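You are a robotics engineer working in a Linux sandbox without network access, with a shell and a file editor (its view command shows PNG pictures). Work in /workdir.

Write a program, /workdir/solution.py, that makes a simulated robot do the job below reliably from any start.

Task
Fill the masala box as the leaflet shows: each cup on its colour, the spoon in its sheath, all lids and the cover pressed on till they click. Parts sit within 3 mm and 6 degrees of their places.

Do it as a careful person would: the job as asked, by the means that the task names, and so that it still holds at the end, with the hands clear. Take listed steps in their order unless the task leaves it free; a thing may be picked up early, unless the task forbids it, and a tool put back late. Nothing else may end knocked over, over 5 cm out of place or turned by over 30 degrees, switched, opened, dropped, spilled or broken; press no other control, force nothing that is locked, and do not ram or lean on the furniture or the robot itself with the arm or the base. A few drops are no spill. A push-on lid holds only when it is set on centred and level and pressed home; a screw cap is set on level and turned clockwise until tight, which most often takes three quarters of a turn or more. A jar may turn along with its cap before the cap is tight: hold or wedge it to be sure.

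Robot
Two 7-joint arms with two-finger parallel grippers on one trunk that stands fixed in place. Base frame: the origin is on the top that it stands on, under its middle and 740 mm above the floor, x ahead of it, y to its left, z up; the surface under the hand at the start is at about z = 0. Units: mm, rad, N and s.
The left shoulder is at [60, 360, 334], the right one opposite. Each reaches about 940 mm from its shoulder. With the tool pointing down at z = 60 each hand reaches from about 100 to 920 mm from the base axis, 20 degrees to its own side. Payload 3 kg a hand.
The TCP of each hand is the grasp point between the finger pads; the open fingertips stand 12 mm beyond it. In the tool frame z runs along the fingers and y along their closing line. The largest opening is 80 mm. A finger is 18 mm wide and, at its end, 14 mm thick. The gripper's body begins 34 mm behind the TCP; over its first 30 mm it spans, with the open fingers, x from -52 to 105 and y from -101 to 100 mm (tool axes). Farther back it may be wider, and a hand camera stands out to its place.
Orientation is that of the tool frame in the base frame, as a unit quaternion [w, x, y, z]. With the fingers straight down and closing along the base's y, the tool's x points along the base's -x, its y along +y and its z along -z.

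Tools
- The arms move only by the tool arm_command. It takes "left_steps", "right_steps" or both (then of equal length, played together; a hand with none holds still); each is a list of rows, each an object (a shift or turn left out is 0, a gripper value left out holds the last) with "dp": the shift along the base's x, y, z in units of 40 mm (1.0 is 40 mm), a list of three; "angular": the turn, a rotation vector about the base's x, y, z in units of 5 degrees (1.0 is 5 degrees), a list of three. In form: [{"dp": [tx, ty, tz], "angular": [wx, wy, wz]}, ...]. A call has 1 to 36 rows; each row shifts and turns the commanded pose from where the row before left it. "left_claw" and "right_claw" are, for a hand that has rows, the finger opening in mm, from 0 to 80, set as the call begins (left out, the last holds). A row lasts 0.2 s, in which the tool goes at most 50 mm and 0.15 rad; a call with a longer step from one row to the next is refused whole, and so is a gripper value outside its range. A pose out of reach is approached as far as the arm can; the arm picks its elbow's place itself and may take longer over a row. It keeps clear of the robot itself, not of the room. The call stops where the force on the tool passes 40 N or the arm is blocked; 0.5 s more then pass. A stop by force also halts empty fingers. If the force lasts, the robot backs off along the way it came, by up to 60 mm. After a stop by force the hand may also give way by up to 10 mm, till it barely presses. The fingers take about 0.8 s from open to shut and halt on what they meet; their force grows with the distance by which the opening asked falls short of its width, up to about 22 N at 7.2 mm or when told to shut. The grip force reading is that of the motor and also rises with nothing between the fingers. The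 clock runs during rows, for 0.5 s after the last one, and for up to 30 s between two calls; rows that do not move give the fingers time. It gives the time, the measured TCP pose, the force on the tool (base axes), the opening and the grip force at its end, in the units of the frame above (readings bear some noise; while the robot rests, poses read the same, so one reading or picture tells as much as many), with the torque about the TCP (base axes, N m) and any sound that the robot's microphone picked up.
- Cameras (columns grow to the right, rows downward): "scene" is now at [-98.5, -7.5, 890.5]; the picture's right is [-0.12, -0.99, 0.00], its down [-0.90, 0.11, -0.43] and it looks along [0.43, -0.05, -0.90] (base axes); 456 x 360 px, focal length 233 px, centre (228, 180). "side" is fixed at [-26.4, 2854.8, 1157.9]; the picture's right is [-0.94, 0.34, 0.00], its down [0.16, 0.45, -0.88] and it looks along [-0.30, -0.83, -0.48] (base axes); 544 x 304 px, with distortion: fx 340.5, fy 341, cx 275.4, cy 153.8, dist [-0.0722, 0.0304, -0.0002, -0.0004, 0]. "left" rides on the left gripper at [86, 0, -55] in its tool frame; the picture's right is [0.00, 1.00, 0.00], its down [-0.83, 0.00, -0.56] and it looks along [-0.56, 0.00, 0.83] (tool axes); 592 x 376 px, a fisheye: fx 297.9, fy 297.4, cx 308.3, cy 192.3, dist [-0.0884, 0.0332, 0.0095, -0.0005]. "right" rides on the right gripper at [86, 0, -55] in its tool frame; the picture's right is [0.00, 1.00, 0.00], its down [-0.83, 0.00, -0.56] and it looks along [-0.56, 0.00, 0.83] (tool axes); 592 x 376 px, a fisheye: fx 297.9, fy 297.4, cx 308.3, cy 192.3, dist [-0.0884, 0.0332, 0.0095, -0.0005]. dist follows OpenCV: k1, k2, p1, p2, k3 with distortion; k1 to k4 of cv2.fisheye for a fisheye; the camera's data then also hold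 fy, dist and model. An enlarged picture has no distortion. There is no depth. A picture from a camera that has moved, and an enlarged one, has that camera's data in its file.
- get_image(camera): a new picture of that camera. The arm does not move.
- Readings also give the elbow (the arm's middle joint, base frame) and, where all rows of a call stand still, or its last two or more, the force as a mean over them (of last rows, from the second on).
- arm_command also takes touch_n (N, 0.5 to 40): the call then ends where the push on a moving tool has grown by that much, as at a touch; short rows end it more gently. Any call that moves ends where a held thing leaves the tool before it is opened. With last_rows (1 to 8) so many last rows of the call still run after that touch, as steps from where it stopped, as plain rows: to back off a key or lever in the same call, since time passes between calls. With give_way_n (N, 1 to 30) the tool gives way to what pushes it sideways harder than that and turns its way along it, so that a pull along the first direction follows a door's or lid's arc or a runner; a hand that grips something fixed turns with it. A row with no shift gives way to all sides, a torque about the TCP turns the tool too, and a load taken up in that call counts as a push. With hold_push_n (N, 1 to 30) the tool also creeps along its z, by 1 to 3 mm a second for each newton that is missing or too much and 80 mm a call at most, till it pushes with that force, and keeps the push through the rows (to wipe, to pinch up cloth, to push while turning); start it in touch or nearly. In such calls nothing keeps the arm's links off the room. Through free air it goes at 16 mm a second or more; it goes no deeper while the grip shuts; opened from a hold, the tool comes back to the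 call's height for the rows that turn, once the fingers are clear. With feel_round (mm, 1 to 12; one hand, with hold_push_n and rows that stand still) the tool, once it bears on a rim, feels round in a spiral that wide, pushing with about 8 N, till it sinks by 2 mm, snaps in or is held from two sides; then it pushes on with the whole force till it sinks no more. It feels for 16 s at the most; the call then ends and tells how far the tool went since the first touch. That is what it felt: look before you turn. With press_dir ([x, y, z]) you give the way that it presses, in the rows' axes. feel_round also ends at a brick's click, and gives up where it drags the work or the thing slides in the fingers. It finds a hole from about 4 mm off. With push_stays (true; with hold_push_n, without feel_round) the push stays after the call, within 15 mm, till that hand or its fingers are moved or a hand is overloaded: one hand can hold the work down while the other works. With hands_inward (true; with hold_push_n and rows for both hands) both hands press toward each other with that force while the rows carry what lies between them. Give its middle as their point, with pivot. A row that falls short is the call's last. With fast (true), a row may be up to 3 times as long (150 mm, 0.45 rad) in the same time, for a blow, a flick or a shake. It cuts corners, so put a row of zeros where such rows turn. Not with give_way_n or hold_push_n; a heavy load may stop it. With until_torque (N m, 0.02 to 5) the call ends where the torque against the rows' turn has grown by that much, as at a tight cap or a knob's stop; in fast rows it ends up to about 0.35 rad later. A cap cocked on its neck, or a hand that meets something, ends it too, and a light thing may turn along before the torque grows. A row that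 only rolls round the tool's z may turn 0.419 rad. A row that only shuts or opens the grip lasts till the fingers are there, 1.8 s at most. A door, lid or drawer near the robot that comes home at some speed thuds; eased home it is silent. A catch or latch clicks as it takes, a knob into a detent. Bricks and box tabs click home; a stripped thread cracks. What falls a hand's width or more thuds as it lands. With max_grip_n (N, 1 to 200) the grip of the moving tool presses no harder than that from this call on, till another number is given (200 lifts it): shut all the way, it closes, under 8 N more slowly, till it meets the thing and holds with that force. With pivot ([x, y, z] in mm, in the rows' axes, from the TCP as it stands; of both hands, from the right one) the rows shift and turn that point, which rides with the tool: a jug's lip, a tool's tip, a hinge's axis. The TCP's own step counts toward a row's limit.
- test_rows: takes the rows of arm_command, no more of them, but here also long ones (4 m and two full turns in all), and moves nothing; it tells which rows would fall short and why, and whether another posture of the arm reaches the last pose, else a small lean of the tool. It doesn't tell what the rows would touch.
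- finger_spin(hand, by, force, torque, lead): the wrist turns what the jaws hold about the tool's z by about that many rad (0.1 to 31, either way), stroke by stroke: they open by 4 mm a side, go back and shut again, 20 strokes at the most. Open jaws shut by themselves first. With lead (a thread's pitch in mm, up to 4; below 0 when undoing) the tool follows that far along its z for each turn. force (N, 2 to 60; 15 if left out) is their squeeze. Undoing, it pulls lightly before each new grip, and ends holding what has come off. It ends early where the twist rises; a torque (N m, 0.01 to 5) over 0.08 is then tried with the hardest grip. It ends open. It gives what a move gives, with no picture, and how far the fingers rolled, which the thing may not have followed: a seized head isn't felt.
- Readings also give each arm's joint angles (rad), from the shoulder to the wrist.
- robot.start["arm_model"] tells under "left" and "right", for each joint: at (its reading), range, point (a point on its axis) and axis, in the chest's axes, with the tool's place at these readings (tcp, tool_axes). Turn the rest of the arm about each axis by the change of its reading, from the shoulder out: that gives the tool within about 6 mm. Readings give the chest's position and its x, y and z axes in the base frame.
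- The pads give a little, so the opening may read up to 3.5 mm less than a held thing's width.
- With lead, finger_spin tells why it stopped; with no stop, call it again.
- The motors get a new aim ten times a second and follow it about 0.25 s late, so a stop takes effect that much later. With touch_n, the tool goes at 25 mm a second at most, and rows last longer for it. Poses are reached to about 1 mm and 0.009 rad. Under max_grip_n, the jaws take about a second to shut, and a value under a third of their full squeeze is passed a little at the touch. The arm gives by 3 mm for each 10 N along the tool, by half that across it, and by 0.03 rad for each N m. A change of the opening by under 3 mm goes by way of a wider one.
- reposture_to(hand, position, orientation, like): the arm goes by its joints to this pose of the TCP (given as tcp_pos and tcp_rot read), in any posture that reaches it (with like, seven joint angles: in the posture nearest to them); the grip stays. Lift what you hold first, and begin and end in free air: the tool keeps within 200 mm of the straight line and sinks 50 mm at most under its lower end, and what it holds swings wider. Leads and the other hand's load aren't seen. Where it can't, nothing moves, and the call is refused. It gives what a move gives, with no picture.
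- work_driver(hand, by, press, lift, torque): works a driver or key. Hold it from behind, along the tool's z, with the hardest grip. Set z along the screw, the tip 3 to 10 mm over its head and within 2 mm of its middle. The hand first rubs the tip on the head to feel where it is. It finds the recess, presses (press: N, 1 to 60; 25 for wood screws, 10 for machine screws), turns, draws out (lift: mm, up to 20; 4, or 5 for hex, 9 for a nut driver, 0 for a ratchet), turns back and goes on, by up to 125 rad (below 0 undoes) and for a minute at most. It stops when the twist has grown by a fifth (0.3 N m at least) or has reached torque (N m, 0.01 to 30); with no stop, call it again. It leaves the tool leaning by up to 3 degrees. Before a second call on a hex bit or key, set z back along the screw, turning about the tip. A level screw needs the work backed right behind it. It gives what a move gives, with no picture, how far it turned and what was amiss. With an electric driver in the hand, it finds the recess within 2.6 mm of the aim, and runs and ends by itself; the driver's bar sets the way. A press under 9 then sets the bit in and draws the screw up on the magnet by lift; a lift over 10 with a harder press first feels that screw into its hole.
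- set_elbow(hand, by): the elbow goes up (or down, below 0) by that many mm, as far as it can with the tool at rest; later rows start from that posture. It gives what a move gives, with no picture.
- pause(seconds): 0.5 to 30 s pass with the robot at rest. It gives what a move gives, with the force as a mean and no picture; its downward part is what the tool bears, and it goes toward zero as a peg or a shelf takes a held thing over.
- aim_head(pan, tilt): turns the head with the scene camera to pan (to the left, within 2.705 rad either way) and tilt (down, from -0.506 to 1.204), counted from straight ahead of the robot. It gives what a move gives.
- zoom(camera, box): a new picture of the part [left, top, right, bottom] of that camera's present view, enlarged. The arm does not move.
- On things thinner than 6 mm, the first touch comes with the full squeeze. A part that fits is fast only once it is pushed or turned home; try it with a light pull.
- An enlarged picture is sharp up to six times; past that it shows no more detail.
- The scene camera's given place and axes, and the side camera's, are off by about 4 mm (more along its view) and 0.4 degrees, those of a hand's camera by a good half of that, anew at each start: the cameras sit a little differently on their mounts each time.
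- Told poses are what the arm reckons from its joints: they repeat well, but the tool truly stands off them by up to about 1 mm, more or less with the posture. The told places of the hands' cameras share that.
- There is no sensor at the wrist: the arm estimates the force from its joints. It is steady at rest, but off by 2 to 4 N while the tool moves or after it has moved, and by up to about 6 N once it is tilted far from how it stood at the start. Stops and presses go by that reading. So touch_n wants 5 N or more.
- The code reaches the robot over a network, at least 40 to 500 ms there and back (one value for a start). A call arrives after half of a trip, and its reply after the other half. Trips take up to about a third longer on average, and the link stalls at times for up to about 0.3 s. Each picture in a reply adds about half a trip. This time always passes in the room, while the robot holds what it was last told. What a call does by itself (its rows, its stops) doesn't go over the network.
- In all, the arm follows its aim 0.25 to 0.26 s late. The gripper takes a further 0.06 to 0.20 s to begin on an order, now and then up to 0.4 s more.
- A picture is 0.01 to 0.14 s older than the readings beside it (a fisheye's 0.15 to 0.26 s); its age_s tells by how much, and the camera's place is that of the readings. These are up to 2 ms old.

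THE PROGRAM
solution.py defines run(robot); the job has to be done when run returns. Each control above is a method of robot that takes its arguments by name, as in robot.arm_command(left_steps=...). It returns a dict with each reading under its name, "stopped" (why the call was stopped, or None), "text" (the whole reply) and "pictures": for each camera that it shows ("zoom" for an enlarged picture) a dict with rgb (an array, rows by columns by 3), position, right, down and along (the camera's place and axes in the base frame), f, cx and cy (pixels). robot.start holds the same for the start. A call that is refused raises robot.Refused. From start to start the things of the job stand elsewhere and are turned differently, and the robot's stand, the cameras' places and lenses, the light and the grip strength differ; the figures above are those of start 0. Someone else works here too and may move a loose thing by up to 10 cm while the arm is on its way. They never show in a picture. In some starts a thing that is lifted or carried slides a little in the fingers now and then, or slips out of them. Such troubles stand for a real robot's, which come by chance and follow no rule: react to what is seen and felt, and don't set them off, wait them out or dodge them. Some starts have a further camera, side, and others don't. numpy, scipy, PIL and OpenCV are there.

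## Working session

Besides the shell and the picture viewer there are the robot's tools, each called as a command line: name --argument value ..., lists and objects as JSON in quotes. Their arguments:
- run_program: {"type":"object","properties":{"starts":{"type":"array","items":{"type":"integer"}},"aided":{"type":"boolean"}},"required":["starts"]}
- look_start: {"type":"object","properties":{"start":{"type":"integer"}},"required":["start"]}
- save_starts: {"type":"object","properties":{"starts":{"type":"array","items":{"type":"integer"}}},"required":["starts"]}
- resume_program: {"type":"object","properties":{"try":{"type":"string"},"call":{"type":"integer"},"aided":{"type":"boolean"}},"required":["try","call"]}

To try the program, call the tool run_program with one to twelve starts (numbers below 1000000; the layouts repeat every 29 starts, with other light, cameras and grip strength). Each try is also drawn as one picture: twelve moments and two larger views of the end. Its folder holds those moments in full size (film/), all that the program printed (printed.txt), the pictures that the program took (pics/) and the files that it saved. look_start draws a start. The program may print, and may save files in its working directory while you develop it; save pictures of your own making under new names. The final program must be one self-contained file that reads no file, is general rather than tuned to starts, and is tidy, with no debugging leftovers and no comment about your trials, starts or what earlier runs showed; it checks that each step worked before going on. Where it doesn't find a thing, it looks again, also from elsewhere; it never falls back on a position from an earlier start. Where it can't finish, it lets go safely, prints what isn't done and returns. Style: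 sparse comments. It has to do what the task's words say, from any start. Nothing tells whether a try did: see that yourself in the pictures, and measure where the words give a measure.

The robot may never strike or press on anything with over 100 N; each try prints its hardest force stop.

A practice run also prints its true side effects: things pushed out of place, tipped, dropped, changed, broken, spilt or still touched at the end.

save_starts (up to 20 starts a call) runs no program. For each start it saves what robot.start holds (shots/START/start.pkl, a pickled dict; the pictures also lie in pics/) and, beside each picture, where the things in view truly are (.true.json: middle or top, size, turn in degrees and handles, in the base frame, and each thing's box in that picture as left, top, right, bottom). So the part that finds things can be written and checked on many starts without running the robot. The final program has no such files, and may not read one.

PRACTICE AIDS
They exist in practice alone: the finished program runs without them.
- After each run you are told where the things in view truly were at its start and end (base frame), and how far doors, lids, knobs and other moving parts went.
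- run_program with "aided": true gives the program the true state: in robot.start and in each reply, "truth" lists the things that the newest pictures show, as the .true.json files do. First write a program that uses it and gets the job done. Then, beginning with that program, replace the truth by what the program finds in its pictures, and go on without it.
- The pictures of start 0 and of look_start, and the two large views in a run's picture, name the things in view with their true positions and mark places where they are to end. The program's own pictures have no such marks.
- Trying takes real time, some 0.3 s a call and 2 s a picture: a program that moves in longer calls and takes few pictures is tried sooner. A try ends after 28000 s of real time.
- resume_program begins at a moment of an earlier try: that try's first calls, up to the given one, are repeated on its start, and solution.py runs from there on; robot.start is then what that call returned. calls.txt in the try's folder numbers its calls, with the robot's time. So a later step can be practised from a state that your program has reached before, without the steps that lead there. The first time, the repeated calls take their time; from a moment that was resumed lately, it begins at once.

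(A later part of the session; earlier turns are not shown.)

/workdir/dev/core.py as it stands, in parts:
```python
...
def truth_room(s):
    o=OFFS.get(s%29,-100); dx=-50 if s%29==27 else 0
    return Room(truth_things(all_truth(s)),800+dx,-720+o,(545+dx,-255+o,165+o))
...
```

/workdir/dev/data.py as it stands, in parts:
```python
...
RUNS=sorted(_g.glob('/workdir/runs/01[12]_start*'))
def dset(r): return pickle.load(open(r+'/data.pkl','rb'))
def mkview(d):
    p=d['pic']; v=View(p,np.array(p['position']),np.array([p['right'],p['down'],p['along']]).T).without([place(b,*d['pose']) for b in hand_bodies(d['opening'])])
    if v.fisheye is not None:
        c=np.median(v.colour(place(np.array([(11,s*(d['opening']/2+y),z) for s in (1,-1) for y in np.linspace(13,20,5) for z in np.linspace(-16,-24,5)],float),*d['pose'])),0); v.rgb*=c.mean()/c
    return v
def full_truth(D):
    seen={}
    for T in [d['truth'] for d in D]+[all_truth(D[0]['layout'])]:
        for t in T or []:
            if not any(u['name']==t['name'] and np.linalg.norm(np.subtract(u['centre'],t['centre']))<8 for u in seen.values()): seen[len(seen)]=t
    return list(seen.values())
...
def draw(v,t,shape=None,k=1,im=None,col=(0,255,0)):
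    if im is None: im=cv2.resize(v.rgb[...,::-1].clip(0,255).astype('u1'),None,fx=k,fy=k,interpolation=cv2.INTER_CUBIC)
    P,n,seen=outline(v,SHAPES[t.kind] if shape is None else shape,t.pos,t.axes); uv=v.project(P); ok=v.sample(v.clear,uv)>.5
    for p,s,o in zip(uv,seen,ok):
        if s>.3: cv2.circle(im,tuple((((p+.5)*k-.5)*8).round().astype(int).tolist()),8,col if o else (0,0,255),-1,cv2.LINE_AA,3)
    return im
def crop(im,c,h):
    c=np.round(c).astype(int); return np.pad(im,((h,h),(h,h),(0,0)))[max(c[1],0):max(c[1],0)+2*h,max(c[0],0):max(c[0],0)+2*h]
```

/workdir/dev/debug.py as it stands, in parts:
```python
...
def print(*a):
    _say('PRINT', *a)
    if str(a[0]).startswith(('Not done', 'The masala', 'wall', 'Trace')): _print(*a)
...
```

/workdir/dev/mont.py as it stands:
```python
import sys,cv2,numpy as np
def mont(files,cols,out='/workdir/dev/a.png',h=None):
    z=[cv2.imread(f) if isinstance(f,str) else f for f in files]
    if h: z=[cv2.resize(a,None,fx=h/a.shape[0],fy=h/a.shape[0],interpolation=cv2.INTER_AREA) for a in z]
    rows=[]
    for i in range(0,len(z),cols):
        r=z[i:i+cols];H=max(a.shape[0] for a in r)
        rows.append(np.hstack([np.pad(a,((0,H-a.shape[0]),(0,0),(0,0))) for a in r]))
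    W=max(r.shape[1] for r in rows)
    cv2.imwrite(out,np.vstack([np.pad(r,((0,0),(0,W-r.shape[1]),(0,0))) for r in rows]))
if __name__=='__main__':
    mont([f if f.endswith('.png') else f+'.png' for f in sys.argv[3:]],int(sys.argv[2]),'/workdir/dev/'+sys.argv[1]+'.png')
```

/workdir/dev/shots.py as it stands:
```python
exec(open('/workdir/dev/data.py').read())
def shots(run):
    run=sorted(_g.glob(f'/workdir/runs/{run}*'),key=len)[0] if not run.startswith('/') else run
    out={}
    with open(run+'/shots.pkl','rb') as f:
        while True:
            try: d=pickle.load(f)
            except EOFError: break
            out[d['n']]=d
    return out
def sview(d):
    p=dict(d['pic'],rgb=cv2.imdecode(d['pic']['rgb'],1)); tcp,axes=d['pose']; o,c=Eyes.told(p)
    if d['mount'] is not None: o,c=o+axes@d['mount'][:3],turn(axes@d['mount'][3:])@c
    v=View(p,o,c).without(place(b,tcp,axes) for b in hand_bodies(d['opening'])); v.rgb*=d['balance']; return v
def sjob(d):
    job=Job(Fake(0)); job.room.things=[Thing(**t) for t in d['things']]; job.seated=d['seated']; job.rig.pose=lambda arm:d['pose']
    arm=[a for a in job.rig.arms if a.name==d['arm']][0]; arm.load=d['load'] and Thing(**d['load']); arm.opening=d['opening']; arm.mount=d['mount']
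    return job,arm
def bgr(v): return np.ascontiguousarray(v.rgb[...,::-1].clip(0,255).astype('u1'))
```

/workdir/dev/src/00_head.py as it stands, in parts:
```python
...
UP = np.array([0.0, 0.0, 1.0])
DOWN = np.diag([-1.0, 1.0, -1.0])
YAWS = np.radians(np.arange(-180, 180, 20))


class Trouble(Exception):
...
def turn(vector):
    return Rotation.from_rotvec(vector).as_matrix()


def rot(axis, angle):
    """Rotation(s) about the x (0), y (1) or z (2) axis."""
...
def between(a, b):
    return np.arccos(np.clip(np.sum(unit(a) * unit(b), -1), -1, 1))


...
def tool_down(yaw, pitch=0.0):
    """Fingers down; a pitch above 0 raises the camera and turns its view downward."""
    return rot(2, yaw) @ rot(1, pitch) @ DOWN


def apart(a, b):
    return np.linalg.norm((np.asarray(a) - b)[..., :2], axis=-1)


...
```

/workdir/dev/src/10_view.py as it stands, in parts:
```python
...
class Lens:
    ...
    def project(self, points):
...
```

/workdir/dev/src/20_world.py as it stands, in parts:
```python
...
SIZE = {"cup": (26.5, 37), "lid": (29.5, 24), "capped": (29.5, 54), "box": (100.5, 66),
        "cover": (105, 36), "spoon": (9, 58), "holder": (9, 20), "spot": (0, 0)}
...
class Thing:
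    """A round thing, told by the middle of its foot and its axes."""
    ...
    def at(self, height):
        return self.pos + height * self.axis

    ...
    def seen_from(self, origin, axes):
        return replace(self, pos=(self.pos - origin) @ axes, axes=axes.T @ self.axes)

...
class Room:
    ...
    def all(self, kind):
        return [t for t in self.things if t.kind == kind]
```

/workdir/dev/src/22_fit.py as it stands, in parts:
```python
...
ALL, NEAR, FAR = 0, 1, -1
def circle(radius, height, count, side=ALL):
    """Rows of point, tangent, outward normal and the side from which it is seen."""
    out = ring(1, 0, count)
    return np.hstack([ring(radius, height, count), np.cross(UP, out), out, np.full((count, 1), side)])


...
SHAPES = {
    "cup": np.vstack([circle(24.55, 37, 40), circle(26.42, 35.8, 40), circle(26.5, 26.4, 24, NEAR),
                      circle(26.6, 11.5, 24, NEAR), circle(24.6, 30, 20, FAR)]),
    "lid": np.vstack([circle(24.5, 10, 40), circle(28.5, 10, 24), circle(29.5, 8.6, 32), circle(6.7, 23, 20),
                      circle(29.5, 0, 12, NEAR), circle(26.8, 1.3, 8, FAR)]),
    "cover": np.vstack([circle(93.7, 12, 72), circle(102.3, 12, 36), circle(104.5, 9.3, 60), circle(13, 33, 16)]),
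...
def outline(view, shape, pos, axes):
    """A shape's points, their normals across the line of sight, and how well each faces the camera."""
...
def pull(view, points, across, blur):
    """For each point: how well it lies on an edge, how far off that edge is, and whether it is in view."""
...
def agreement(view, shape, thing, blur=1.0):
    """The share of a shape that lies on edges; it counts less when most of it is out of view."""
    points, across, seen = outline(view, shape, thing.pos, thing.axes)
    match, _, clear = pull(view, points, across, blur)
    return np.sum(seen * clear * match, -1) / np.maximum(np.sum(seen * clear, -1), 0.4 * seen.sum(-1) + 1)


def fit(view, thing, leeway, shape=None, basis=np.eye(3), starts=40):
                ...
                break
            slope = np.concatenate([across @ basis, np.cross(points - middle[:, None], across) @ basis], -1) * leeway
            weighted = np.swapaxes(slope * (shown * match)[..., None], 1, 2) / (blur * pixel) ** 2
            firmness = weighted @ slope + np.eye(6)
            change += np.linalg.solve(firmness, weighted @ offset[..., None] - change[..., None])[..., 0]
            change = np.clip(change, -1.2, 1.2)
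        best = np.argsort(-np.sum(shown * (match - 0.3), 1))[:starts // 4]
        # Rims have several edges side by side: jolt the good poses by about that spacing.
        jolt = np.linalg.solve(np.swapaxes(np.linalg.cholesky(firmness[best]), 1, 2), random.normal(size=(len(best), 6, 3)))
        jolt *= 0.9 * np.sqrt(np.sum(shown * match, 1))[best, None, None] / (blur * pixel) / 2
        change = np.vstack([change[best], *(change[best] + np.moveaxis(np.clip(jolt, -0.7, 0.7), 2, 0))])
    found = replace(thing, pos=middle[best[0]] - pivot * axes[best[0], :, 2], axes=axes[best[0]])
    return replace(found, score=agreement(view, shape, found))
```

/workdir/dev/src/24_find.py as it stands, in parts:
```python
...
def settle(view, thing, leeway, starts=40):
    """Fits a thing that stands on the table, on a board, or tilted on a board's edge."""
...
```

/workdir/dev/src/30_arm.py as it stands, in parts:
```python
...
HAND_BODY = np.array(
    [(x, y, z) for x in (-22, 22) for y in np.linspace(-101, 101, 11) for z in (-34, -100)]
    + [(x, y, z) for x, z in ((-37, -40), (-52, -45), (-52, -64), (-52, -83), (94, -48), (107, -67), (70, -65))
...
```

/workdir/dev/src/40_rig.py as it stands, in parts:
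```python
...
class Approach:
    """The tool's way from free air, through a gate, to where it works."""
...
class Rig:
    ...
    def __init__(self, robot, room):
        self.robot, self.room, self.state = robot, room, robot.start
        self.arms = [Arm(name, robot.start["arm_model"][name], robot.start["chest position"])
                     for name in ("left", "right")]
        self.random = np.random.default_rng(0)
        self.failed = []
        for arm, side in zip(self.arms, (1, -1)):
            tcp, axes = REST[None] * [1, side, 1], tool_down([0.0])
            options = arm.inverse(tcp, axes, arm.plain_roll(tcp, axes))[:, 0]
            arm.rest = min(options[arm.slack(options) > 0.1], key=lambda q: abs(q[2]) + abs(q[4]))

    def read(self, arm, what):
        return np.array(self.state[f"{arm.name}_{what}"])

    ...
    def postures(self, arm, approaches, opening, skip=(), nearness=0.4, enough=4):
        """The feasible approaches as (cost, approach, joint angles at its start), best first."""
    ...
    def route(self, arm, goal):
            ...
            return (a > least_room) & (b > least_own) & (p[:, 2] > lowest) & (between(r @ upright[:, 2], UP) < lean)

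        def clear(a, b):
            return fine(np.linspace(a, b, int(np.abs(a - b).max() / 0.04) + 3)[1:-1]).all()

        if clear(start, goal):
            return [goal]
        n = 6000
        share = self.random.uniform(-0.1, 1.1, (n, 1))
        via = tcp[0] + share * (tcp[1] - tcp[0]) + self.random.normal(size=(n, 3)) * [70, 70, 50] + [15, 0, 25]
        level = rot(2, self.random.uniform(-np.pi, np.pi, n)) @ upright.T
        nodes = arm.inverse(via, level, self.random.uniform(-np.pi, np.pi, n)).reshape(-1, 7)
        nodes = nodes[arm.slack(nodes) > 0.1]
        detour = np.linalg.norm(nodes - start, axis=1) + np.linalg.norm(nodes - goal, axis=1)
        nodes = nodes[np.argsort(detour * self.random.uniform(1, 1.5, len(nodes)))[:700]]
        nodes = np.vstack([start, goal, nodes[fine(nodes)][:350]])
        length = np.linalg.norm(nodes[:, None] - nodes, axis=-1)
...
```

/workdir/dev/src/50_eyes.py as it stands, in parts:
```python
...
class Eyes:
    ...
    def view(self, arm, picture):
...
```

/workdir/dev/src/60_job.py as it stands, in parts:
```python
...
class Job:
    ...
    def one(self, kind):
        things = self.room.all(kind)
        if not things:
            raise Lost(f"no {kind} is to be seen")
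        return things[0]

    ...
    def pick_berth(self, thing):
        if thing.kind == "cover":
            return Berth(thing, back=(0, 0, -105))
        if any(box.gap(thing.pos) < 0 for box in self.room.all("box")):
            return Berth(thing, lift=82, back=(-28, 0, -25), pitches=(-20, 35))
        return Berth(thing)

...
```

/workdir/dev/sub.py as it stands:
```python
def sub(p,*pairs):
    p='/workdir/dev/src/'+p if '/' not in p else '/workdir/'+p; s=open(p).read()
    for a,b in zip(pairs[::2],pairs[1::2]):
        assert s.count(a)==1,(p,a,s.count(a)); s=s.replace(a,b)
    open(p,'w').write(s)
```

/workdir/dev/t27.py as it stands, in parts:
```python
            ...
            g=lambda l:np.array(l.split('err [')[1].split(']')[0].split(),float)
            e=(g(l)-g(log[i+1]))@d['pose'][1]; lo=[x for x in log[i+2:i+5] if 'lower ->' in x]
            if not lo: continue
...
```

```bash
cd /workdir; python - <<'E'
import sys; sys.path.insert(0,'dev')
from sub import sub
sub('30_arm.py','for y in np.linspace(-101, 101, 11) for z in (-34, -100)]','for y in np.linspace(-101, 101, 9) for z in (-34, -50, -67, -83, -100)]')
E
cat > dev/t28.py <<'E'
exec(open('/workdir/dev/shots.py').read())
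for run,pos in (('014_start2',(205,-291)),('014_start27',(147,-254))):
    S=shots(run); d=S[max(S)]; job,_=sjob(d); rig=job.rig; room=truth_room(int(run.split('start')[1])); room.things=job.room.things; vars(job.room).update(vars(room))
    job.room.floor=np.zeros((2,2,3))
    for a in rig.arms: a.load=None
    lid=min(job.room.all('lid'),key=lambda t:apart(t.pos,np.r_[pos,0])); print(run,lid.pos,np.degrees(lid.tilt),lid.axis,job.one('box').pos)
    b=job.pick_berth(lid)
    for arm in rig.arms:
      for lean in (0,10,-10,20,-20):
        out=[]
        for p in range(-50,75,5):
            pitch=np.radians(p); hold=Thing('lid',np.zeros(3)).seen_from(UP*(12.5+12*np.cos(pitch)+9*abs(np.sin(pitch))),tool_down(0,pitch))
            ways=[]
            for yaw in np.radians(np.arange(-180,180,10)):
                axes=lid.axes@rot(2,yaw)@rot(0,np.radians(lean))@hold.axes.T; end=lid.at(25)-axes@hold.at(25); gate=end+25*lid.axis
                ways.append(Approach(axes,gate+axes@[0,0,-70],gate,end))
            f=rig.postures(arm,ways,30,b.skip,0,36)
            if f: out.append((p,len(f),round(f[0][0],1)))
        print(' ',arm.name,lean,out)
E
python dev/t28.py
```

```text
014_start2 [ 204.01 -291.9     0.  ] 1.1484366214984703 [-0.01  0.02  1.  ] [ 362.14 -272.21   -0.64]
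  left 0 []
  left 10 []
  left -10 []
  left 20 [(-35, 2, np.float64(3.5)), (-30, 2, np.float64(3.0)), (-25, 2, np.float64(3.7)), (-20, 1, np.float64(4.1))]
  left -20 [(5, 1, np.float64(4.8))]
  right 0 []
  right 10 [(-10, 1, np.float64(6.9)), (-5, 1, np.float64(8.5)), (0, 3, np.float64(7.6)), (5, 1, np.float64(7.1))]
  right -10 [(0, 2, np.float64(7.8))]
  right 20 []
  right -20 [(5, 1, np.float64(5.3))]
014_start27 [ 148.3  -254.59    0.  ] 0.5985413176367502 [-0.01  0.    1.  ] [ 327.2  -189.15   -0.61]
  left 0 [(-30, 1, np.float64(3.5)), (-25, 1, np.float64(4.0)), (45, 1, np.float64(5.3))]
  left 10 [(-35, 1, np.float64(2.9)), (-30, 1, np.float64(2.9)), (-25, 2, np.float64(3.6))]
  left -10 [(-20, 1, np.float64(5.2)), (45, 1, np.float64(4.5)), (50, 1, np.float64(4.0))]
  left 20 [(-35, 2, np.float64(3.7)), (-30, 2, np.float64(3.7)), (-25, 1, np.float64(3.9))]
  left -20 [(30, 1, np.float64(5.2))]
  right 0 [(45, 1, np.float64(5.7))]
  right 10 []
  right -10 [(45, 1, np.float64(4.8)), (50, 1, np.float64(3.8))]
  right 20 []
  right -20 [(40, 1, np.float64(6.8))]
```

```bash
cd /workdir; grep -h -A3 "measure -> <cup" runs/014_*/log.txt | grep -E "lower ->|! arm_command" | sed -E 's/.*(TOUCH|heard: snap|lower -> [-0-9.]+).*/\1/' | tr '\n' ' ' | sed 's/lower -> //g; s/heard: snap/S/g; s/TOUCH/T/g'; echo; python - <<'E'
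import sys; sys.path.insert(0,'/workdir/dev')
from sub import sub
sub('22_fit.py','''    "lid": np.vstack([circle(24.5, 10, 40), circle(28.5, 10, 24), circle(29.5, 8.6, 32), circle(6.7, 23, 20),
                      circle(29.5, 0, 12, NEAR), circle(26.8, 1.3, 8, FAR)]),''','''    "lid": np.vstack([circle(24.65, 10, 40), circle(28.67, 10, 24), circle(29.67, 8.6, 32), circle(6.7, 23, 20),
                      circle(29.67, 0, 12, NEAR), circle(26.9, 1.3, 8, FAR)]),''',
'''    random = np.random.default_rng(0)
    change = random.uniform''','''    change = RANDOM.uniform''','random.normal(size=(len(best)','RANDOM.normal(size=(len(best)')
sub('00_head.py','YAWS = np.radians(np.arange(-180, 180, 20))\n','YAWS = np.radians(np.arange(-180, 180, 20))\nRANDOM = np.random.default_rng(0)\n')
s=open('/workdir/dev/src/40_rig.py').read().replace('        self.random = np.random.default_rng(0)\n','').replace('self.random.','RANDOM.'); open('/workdir/dev/src/40_rig.py','w').write(s)
E
cat > dev/t29.py <<'E'
exec(open('/workdir/dev/data.py').read())
rnd=np.random.default_rng(1); C=[]
for r in RUNS:
    D=dset(r); T=full_truth(D)
    for d in D:
        if d['tag']=='zoom' and d['thing'][0]=='cup':
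            v=mkview(d); u=min((u for u in T if u['name'].endswith(' cup')),key=lambda u:apart(u['centre'],d['thing'][1])); C.append((v,u,r[-3:]))
def two(v,t):
    a=settle(v,t,10); return max(a,settle(v,a,4),key=lambda t:t.score)
def three(v,t):
    a=max((settle(v,t,10) for _ in range(2)),key=lambda t:t.score); return max(a,settle(v,a,4),key=lambda t:t.score)
for name,f in (('one',lambda v,t:settle(v,t,10)),('two',two),('many',lambda v,t:settle(v,t,10,160)),('three',three)):
    bad=[];t0=time.time()
    for v,u,r in C:
        for k in range(4):
            g=f(v,Thing('cup',np.array(u['centre'])-18.5*UP+rnd.normal(size=3)*4))
            if abs(np.degrees(g.tilt)-u['tilt'])>2.5 or abs(g.at(18.5)[2]-u['centre'][2])>3: bad.append(f"{r}{u['name'][:3]}:{g.score:.2f}")
    print(name,len(bad),bad,'%.2fs'%((time.time()-t0)/len(C)/4))
E
python dev/t29.py
```

```text
S 12.5 S 0.4 S 0.4 S 0.5 S 0.5 S -0.1 S 2.1 S 0.4 S 2.4 S 1.1 S 1.4 S 0.7 S 0.6 T 3.4 S 3.0 S 3.7 S 0.9 S 1.8 S 0.3 S 0.5 S 0.3 S 2.0 S 0.8 S 1.1 S 0.7 S -0.3 S 0.7 S 0.4 S 0.5 S 0.3 S 0.4 S 3.7 S 1.3 S 0.4 S 0.2 S 0.4 T 9.4 S 0.1 S -0.0 S 1.1 T 7.4 T 4.3 T 5.0 T 3.0 S 1.8 S 0.7 S 0.9 S 1.1 S 0.3 S 1.2 S 1.0 S 0.6 S 0.5 S 0.5 S 0.7 S 1.1 S 0.4 S 0.7 S -0.5 S 0.9 T 1.2 S 0.6 S 0.7 S 0.5 T 4.2 S 1.4 S 0.5 S 1.2 S -0.1 S -0.6 S 0.8 S 0.6 S 2.1 S 0.5 S 1.0 S 1.0 S 1.2 
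one 21 ['116cor:0.82', '116cor:0.82', '116cor:0.82', '116cor:0.82', '116fen:0.59', '116fen:0.58', '116fen:0.58', '117chi:0.59', '117chi:0.50', '119pep:0.63', '120chi:0.52', '130pep:0.37', '130sal:0.54', '137pep:0.66', '137pep:0.70', '137pep:0.70', '137pep:0.70', '138sal:0.62', '138sal:0.47', '138sal:0.56', '138sal:0.62'] 0.19s
two 19 ['116cor:0.82', '116cor:0.82', '116cor:0.82', '116cor:0.82', '116fen:0.58', '116fen:0.59', '116fen:0.58', '116fen:0.58', '120tur:0.40', '120tur:0.40', '137pep:0.70', '137pep:0.70', '137pep:0.70', '137pep:0.70', '138sal:0.62', '138sal:0.62', '138sal:0.62', '138sal:0.62', '143sal:0.50'] 0.28s
many 21 ['116cor:0.82', '116cor:0.82', '116cor:0.35', '116cor:0.82', '116fen:0.58', '116fen:0.58', '116fen:0.58', '119pep:0.56', '119pep:0.50', '119car:0.48', '122cor:0.72', '126sal:0.41', '130pep:0.37', '137pep:0.70', '137pep:0.70', '137pep:0.70', '137pep:0.70', '138sal:0.62', '138sal:0.49', '138sal:0.62', '138sal:0.62'] 0.43s
three 17 ['116cor:0.82', '116cor:0.82', '116cor:0.82', '116cor:0.82', '116fen:0.59', '116fen:0.59', '116fen:0.58', '116fen:0.58', '120tur:0.48', '137pep:0.70', '137pep:0.70', '137pep:0.70', '137pep:0.70', '138sal:0.62', '138sal:0.63', '138sal:0.46', '138sal:0.62'] 0.38s
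```

```bash
cd /workdir; cat > dev/t29.py <<'E'
exec(open('/workdir/dev/data.py').read())
rnd=np.random.default_rng(1); C=[]
for r in RUNS:
    D=dset(r); T=full_truth(D)
    for d in D:
        if d['tag']=='zoom' and d['thing'][0] in sys.argv[1:]:
            k=d['thing'][0]; v=mkview(d); u=min((u for u in T if u['name'].endswith(' '+k)),key=lambda u:apart(u['centre'],d['thing'][1])); C.append((v,u,r[-3:],k))
bad=0;t0=time.time();ims=[]
for v,u,r,k in C:
    G=[settle(v,Thing(k,np.array(u['centre'])-SIZE[k][1]/2*UP+rnd.normal(size=3)*4),10) for _ in range(8)]
    b=max(G,key=lambda t:t.score); w=[g for g in G if g.score<b.score-0.04 and (between(g.axis,b.axis)>0.04 or np.linalg.norm(g.at(30)-b.at(30))>1.5)]; bad+=len(w)
    if w:
        print(r,u['name'],u['tilt'],'best %.2f t%.0f'%(b.score,np.degrees(b.tilt)),b.at(SIZE[k][1]/2)-u['centre'],[f'{g.score:.2f} t{np.degrees(g.tilt):.0f} {(g.at(30)-b.at(30)).round()}' for g in w[:3]],len(w))
        ims.append(crop(draw(v,w[0]),v.project(b.at(25)),150))
print(bad,'of',8*len(C),'%.2fs'%((time.time()-t0)/len(C)/8))
if ims: mont(ims,4)
E
python dev/t29.py cup lid
```

```text
117 chilli cup 17 best 0.88 t17 [-3.05  0.63  1.27] ['0.64 t13 [ 3. -2. -5.]'] 1
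118 coriander cup 19 best 0.81 t19 [ 0.15 -1.41  1.15] ['0.42 t18 [-1. -3. -6.]'] 1
119 cup lid 13 best 0.79 t13 [-3.38 -3.02  2.21] ['0.67 t12 [ 1.  0. -2.]'] 1
119 cardamom cup 18 best 0.80 t18 [2.86 1.61 0.34] ['0.40 t4 [-2.  0. -1.]', '0.48 t16 [-2.  1.  3.]'] 2
119 cup lid 0 best 0.59 t0 [ 1.54 -2.05 -0.24] ['0.38 t12 [ 3.  3. -5.]'] 1
120 turmeric cup 25 best 0.81 t26 [ 0.35 -2.38  0.61] ['0.50 t24 [-1.  4. -6.]', '0.39 t11 [-5. 11. -1.]', '0.50 t24 [-0.  4. -7.]'] 6
120 chilli cup 16 best 0.86 t17 [-0.85 -2.56 -0.77] ['0.57 t22 [ 2.  1. -3.]', '0.61 t11 [ 1. -2. -4.]'] 2
120 cup lid 0 best 0.68 t0 [-0.33 -2.96 -0.24] ['0.48 t8 [ 1. -1. -1.]'] 1
122 cardamom cup 19 best 0.83 t20 [-1.46  3.1   0.1 ] ['0.44 t11 [-5. -0.  4.]'] 1
122 coriander cup 19 best 0.84 t19 [-0.71  2.61 -1.02] ['0.55 t13 [ 1. -2. -0.]'] 1
125 cup lid 0 best 0.74 t0 [-1.67 -2.44 -0.24] ['0.34 t11 [-0.  2. -9.]', '0.50 t7 [ 1. -2. -2.]'] 2
126 salt cup 21 best 0.65 t21 [ 0.3   0.18 -0.42] ['0.44 t19 [-0.  3. -7.]'] 1
127 cup lid 0 best 0.48 t5 [ 0.78 -1.23  0.95] ['0.41 t0 [-0. -1. -1.]'] 1
130 pepper cup 28 best 0.70 t28 [-3.07 -0.38  1.86] ['0.59 t28 [ 0. -1. -2.]', '0.42 t25 [ 0. -1. -3.]'] 2
130 salt cup 0 best 0.64 t0 [-2.57 -1.28 -0.27] ['0.53 t7 [ 1. -1. -8.]'] 1
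130 cup lid 0 best 0.83 t0 [-2.26 -1.7   0.02] ['0.37 t0 [  1.  -4. -12.]'] 1
137 pepper cup 0 best 0.70 t16 [ 4.27 -4.29  4.18] ['0.65 t5 [-1.  0. -0.]'] 1
138 salt cup 22 best 0.62 t22 [-0.06 -1.67  3.49] ['0.42 t21 [  1.   3. -11.]', '0.48 t20 [-0.  3. -7.]', '0.49 t20 [-0.  3. -7.]'] 4
140 cardamom cup 22 best 0.84 t22 [ 0.56  0.24 -0.44] ['0.63 t17 [-1. -1.  2.]'] 1
140 coriander cup 16 best 0.82 t16 [ 1.19  0.07 -1.12] ['0.59 t13 [ 2. -1. -3.]'] 1
143 cup lid 0 best 0.55 t4 [-1.26 -0.77  0.8 ] ['0.49 t0 [-2.  0. -1.]', '0.50 t0 [-2.  0. -1.]', '0.49 t0 [-2.  1. -1.]'] 6
38 of 440 0.16s
```

```bash
cd /workdir; cat > dev/t30.py <<'E'
exec(open('/workdir/dev/data.py').read())
def make(sched,jolt_k=0.9,keep=4,iters=4,spread=0.8,free=0):
  def fit(view, thing, leeway, shape=None, basis=np.eye(3), starts=40):
    shape = SHAPES[thing.kind] if shape is None else shape
    leeway, pixel = np.asarray(leeway, float), view.pixel(thing.pos)
    pivot = np.median(shape[:, 2])
    change = RANDOM.uniform(-spread, spread, (starts, 6))
    change[::3, 3:5] = change[0] = 0
    coarse = int(np.clip(np.round(np.log2(leeway[:2].max() / pixel / 4)), 1, 4))
    top=None
    for blur in 2.0 ** np.array(sched(coarse)):
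        for it in range(iters):
            axes = turn(change[:, 3:] * leeway[3:] @ basis.T) @ thing.axes
            middle = thing.at(pivot) + change[:, :3] * leeway[:3] @ basis.T
            points, across, seen = outline(view, shape, middle - pivot * axes[..., 2], axes)
            match, offset, clear = pull(view, points, across, blur)
            shown = seen * clear
            if it==iters-1: break
            slope = np.concatenate([across @ basis, np.cross(points - middle[:, None], across) @ basis], -1) * leeway
            weighted = np.swapaxes(slope * (shown * match)[..., None], 1, 2) / (blur * pixel) ** 2
            firmness = weighted @ slope + np.eye(6)
            change += np.linalg.solve(firmness, weighted @ offset[..., None] - change[..., None])[..., 0]
            change = np.clip(change, -1.2, 1.2)
        val=np.sum(shown * (match - 0.3), 1)
        if free: val=np.sum(shown * (pull(view,points,across,min(blur,free))[0] - 0.3), 1)
        best = np.argsort(-val)[:starts // keep]
        if blur==1 and (top is None or val[best[0]]>top[0]): top=(val[best[0]],middle[best[0]],axes[best[0]])
        jolt = np.linalg.solve(np.swapaxes(np.linalg.cholesky(firmness[best]), 1, 2), RANDOM.normal(size=(len(best), 6, keep-1)))
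        jolt *= jolt_k * np.sqrt(np.sum(shown * match, 1))[best, None, None] / (blur * pixel) / 2
        change = np.vstack([change[best], *(change[best] + np.moveaxis(np.clip(jolt, -0.7, 0.7), 2, 0))])
    found = replace(thing, pos=top[1] - pivot * top[2][:, 2], axes=top[2])
    return replace(found, score=agreement(view, shape, found))
  return fit
C=[]
for r in RUNS:
    D=dset(r); T=full_truth(D)
    for d in D:
        if d['tag']=='zoom' and d['thing'][0] in ('cup','lid'):
            k=d['thing'][0]; v=mkview(d); u=min((u for u in T if u['name'].endswith(' '+k)),key=lambda u:apart(u['centre'],d['thing'][1])); C.append((v,u,r[-3:],k))
V=eval(sys.argv[1])
R={}
for name,f in V.items():
    fit=f; rnd=np.random.default_rng(1); t0=time.time()
    R[name]=[[settle(v,Thing(k,np.array(u['centre'])-SIZE[k][1]/2*UP+rnd.normal(size=3)*4),10) for _ in range(4)] for v,u,r,k in C],time.time()-t0
B=[max((g for G,_ in R.values() for g in G[i]),key=lambda t:t.score) for i in range(len(C))]
for name,(G,t) in R.items():
    w=[C[i][2]+C[i][1]['name'][:3] for i,b in enumerate(B) for g in G[i] if g.score<b.score-0.04 and (between(g.axis,b.axis)>0.04 or np.linalg.norm(g.at(30)-b.at(30))>1.5)]
    print(name,len(w),'of',4*len(C),'%.2fs'%(t/len(C)/4),' '.join(w))
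E
python dev/t30.py "{'base':make(lambda c:np.r_[c:0:-1,1,0]),'cap2':make(lambda c:np.r_[2,2,1,1,0]),'long':make(lambda c:np.r_[c:0:-1,1,1,1,0]),'free2':make(lambda c:np.r_[c:0:-1,1,0],free=2),'jolt':make(lambda c:np.r_[c:0:-1,1,0],jolt_k=1.8),'jolt-':make(lambda c:np.r_[c:0:-1,1,0],jolt_k=.45),'it6':make(lambda c:np.r_[c:0:-1,1,0],iters=7)}"
```

```text
base 23 of 220 0.19s 116cup 118cup 119car 119cup 120tur 120chi 120cup 122cup 122cup 122cup 126sal 127cup 127cup 127cup 127cup 130pep 138sal 138sal 140cup 140cup 140cup 140cup 143cup
cap2 34 of 220 0.17s 116cup 117chi 118cup 119car 119cup 119cup 120tur 120chi 120cup 122cup 122cup 122cup 125cup 126sal 126cup 127cup 127cup 127cup 130pep 130cup 130cup 138sal 138sal 138car 138cup 140cup 140cup 140cup 140cup 140cup 140cup 143cup 143cup 143cup
long 23 of 220 0.20s 116cup 119car 119cup 120tur 120chi 120cup 122cup 122cup 122cup 126sal 126sal 127cup 127cup 127cup 127cup 130pep 130sal 138sal 138sal 140cup 140cup 140cup 140cup
free2 31 of 220 0.14s 116cup 118cup 119car 119fen 119cup 120tur 120chi 120cup 122car 122tur 122cup 122cup 122cup 122cup 126sal 127cup 127cup 127cup 127cup 130pep 130pep 130cup 130cup 138sal 138sal 138car 140cup 140cup 140cup 140cup 143cup
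jolt 23 of 220 0.14s 116cup 117chi 118cup 119car 120tur 120chi 122cup 122cup 122cup 122cup 126sal 127cup 127cup 127cup 127cup 138sal 140cup 140cup 140cup 140cup 143cup 143cup 143cup
jolt- 27 of 220 0.16s 116cup 118cup 119car 119cup 120tur 120chi 120chi 120cup 122car 122cup 122cup 122cup 126sal 127cup 127cup 127cup 127cup 130pep 130pep 130pep 137pep 137pep 138sal 140cup 140cup 140cup 143cup
it6 20 of 220 0.27s 116cup 118cup 119car 119cup 120tur 120chi 120cup 122cup 122cup 122cup 126sal 127cup 127cup 127cup 127cup 130pep 140cup 140cup 140cup 140cup
```

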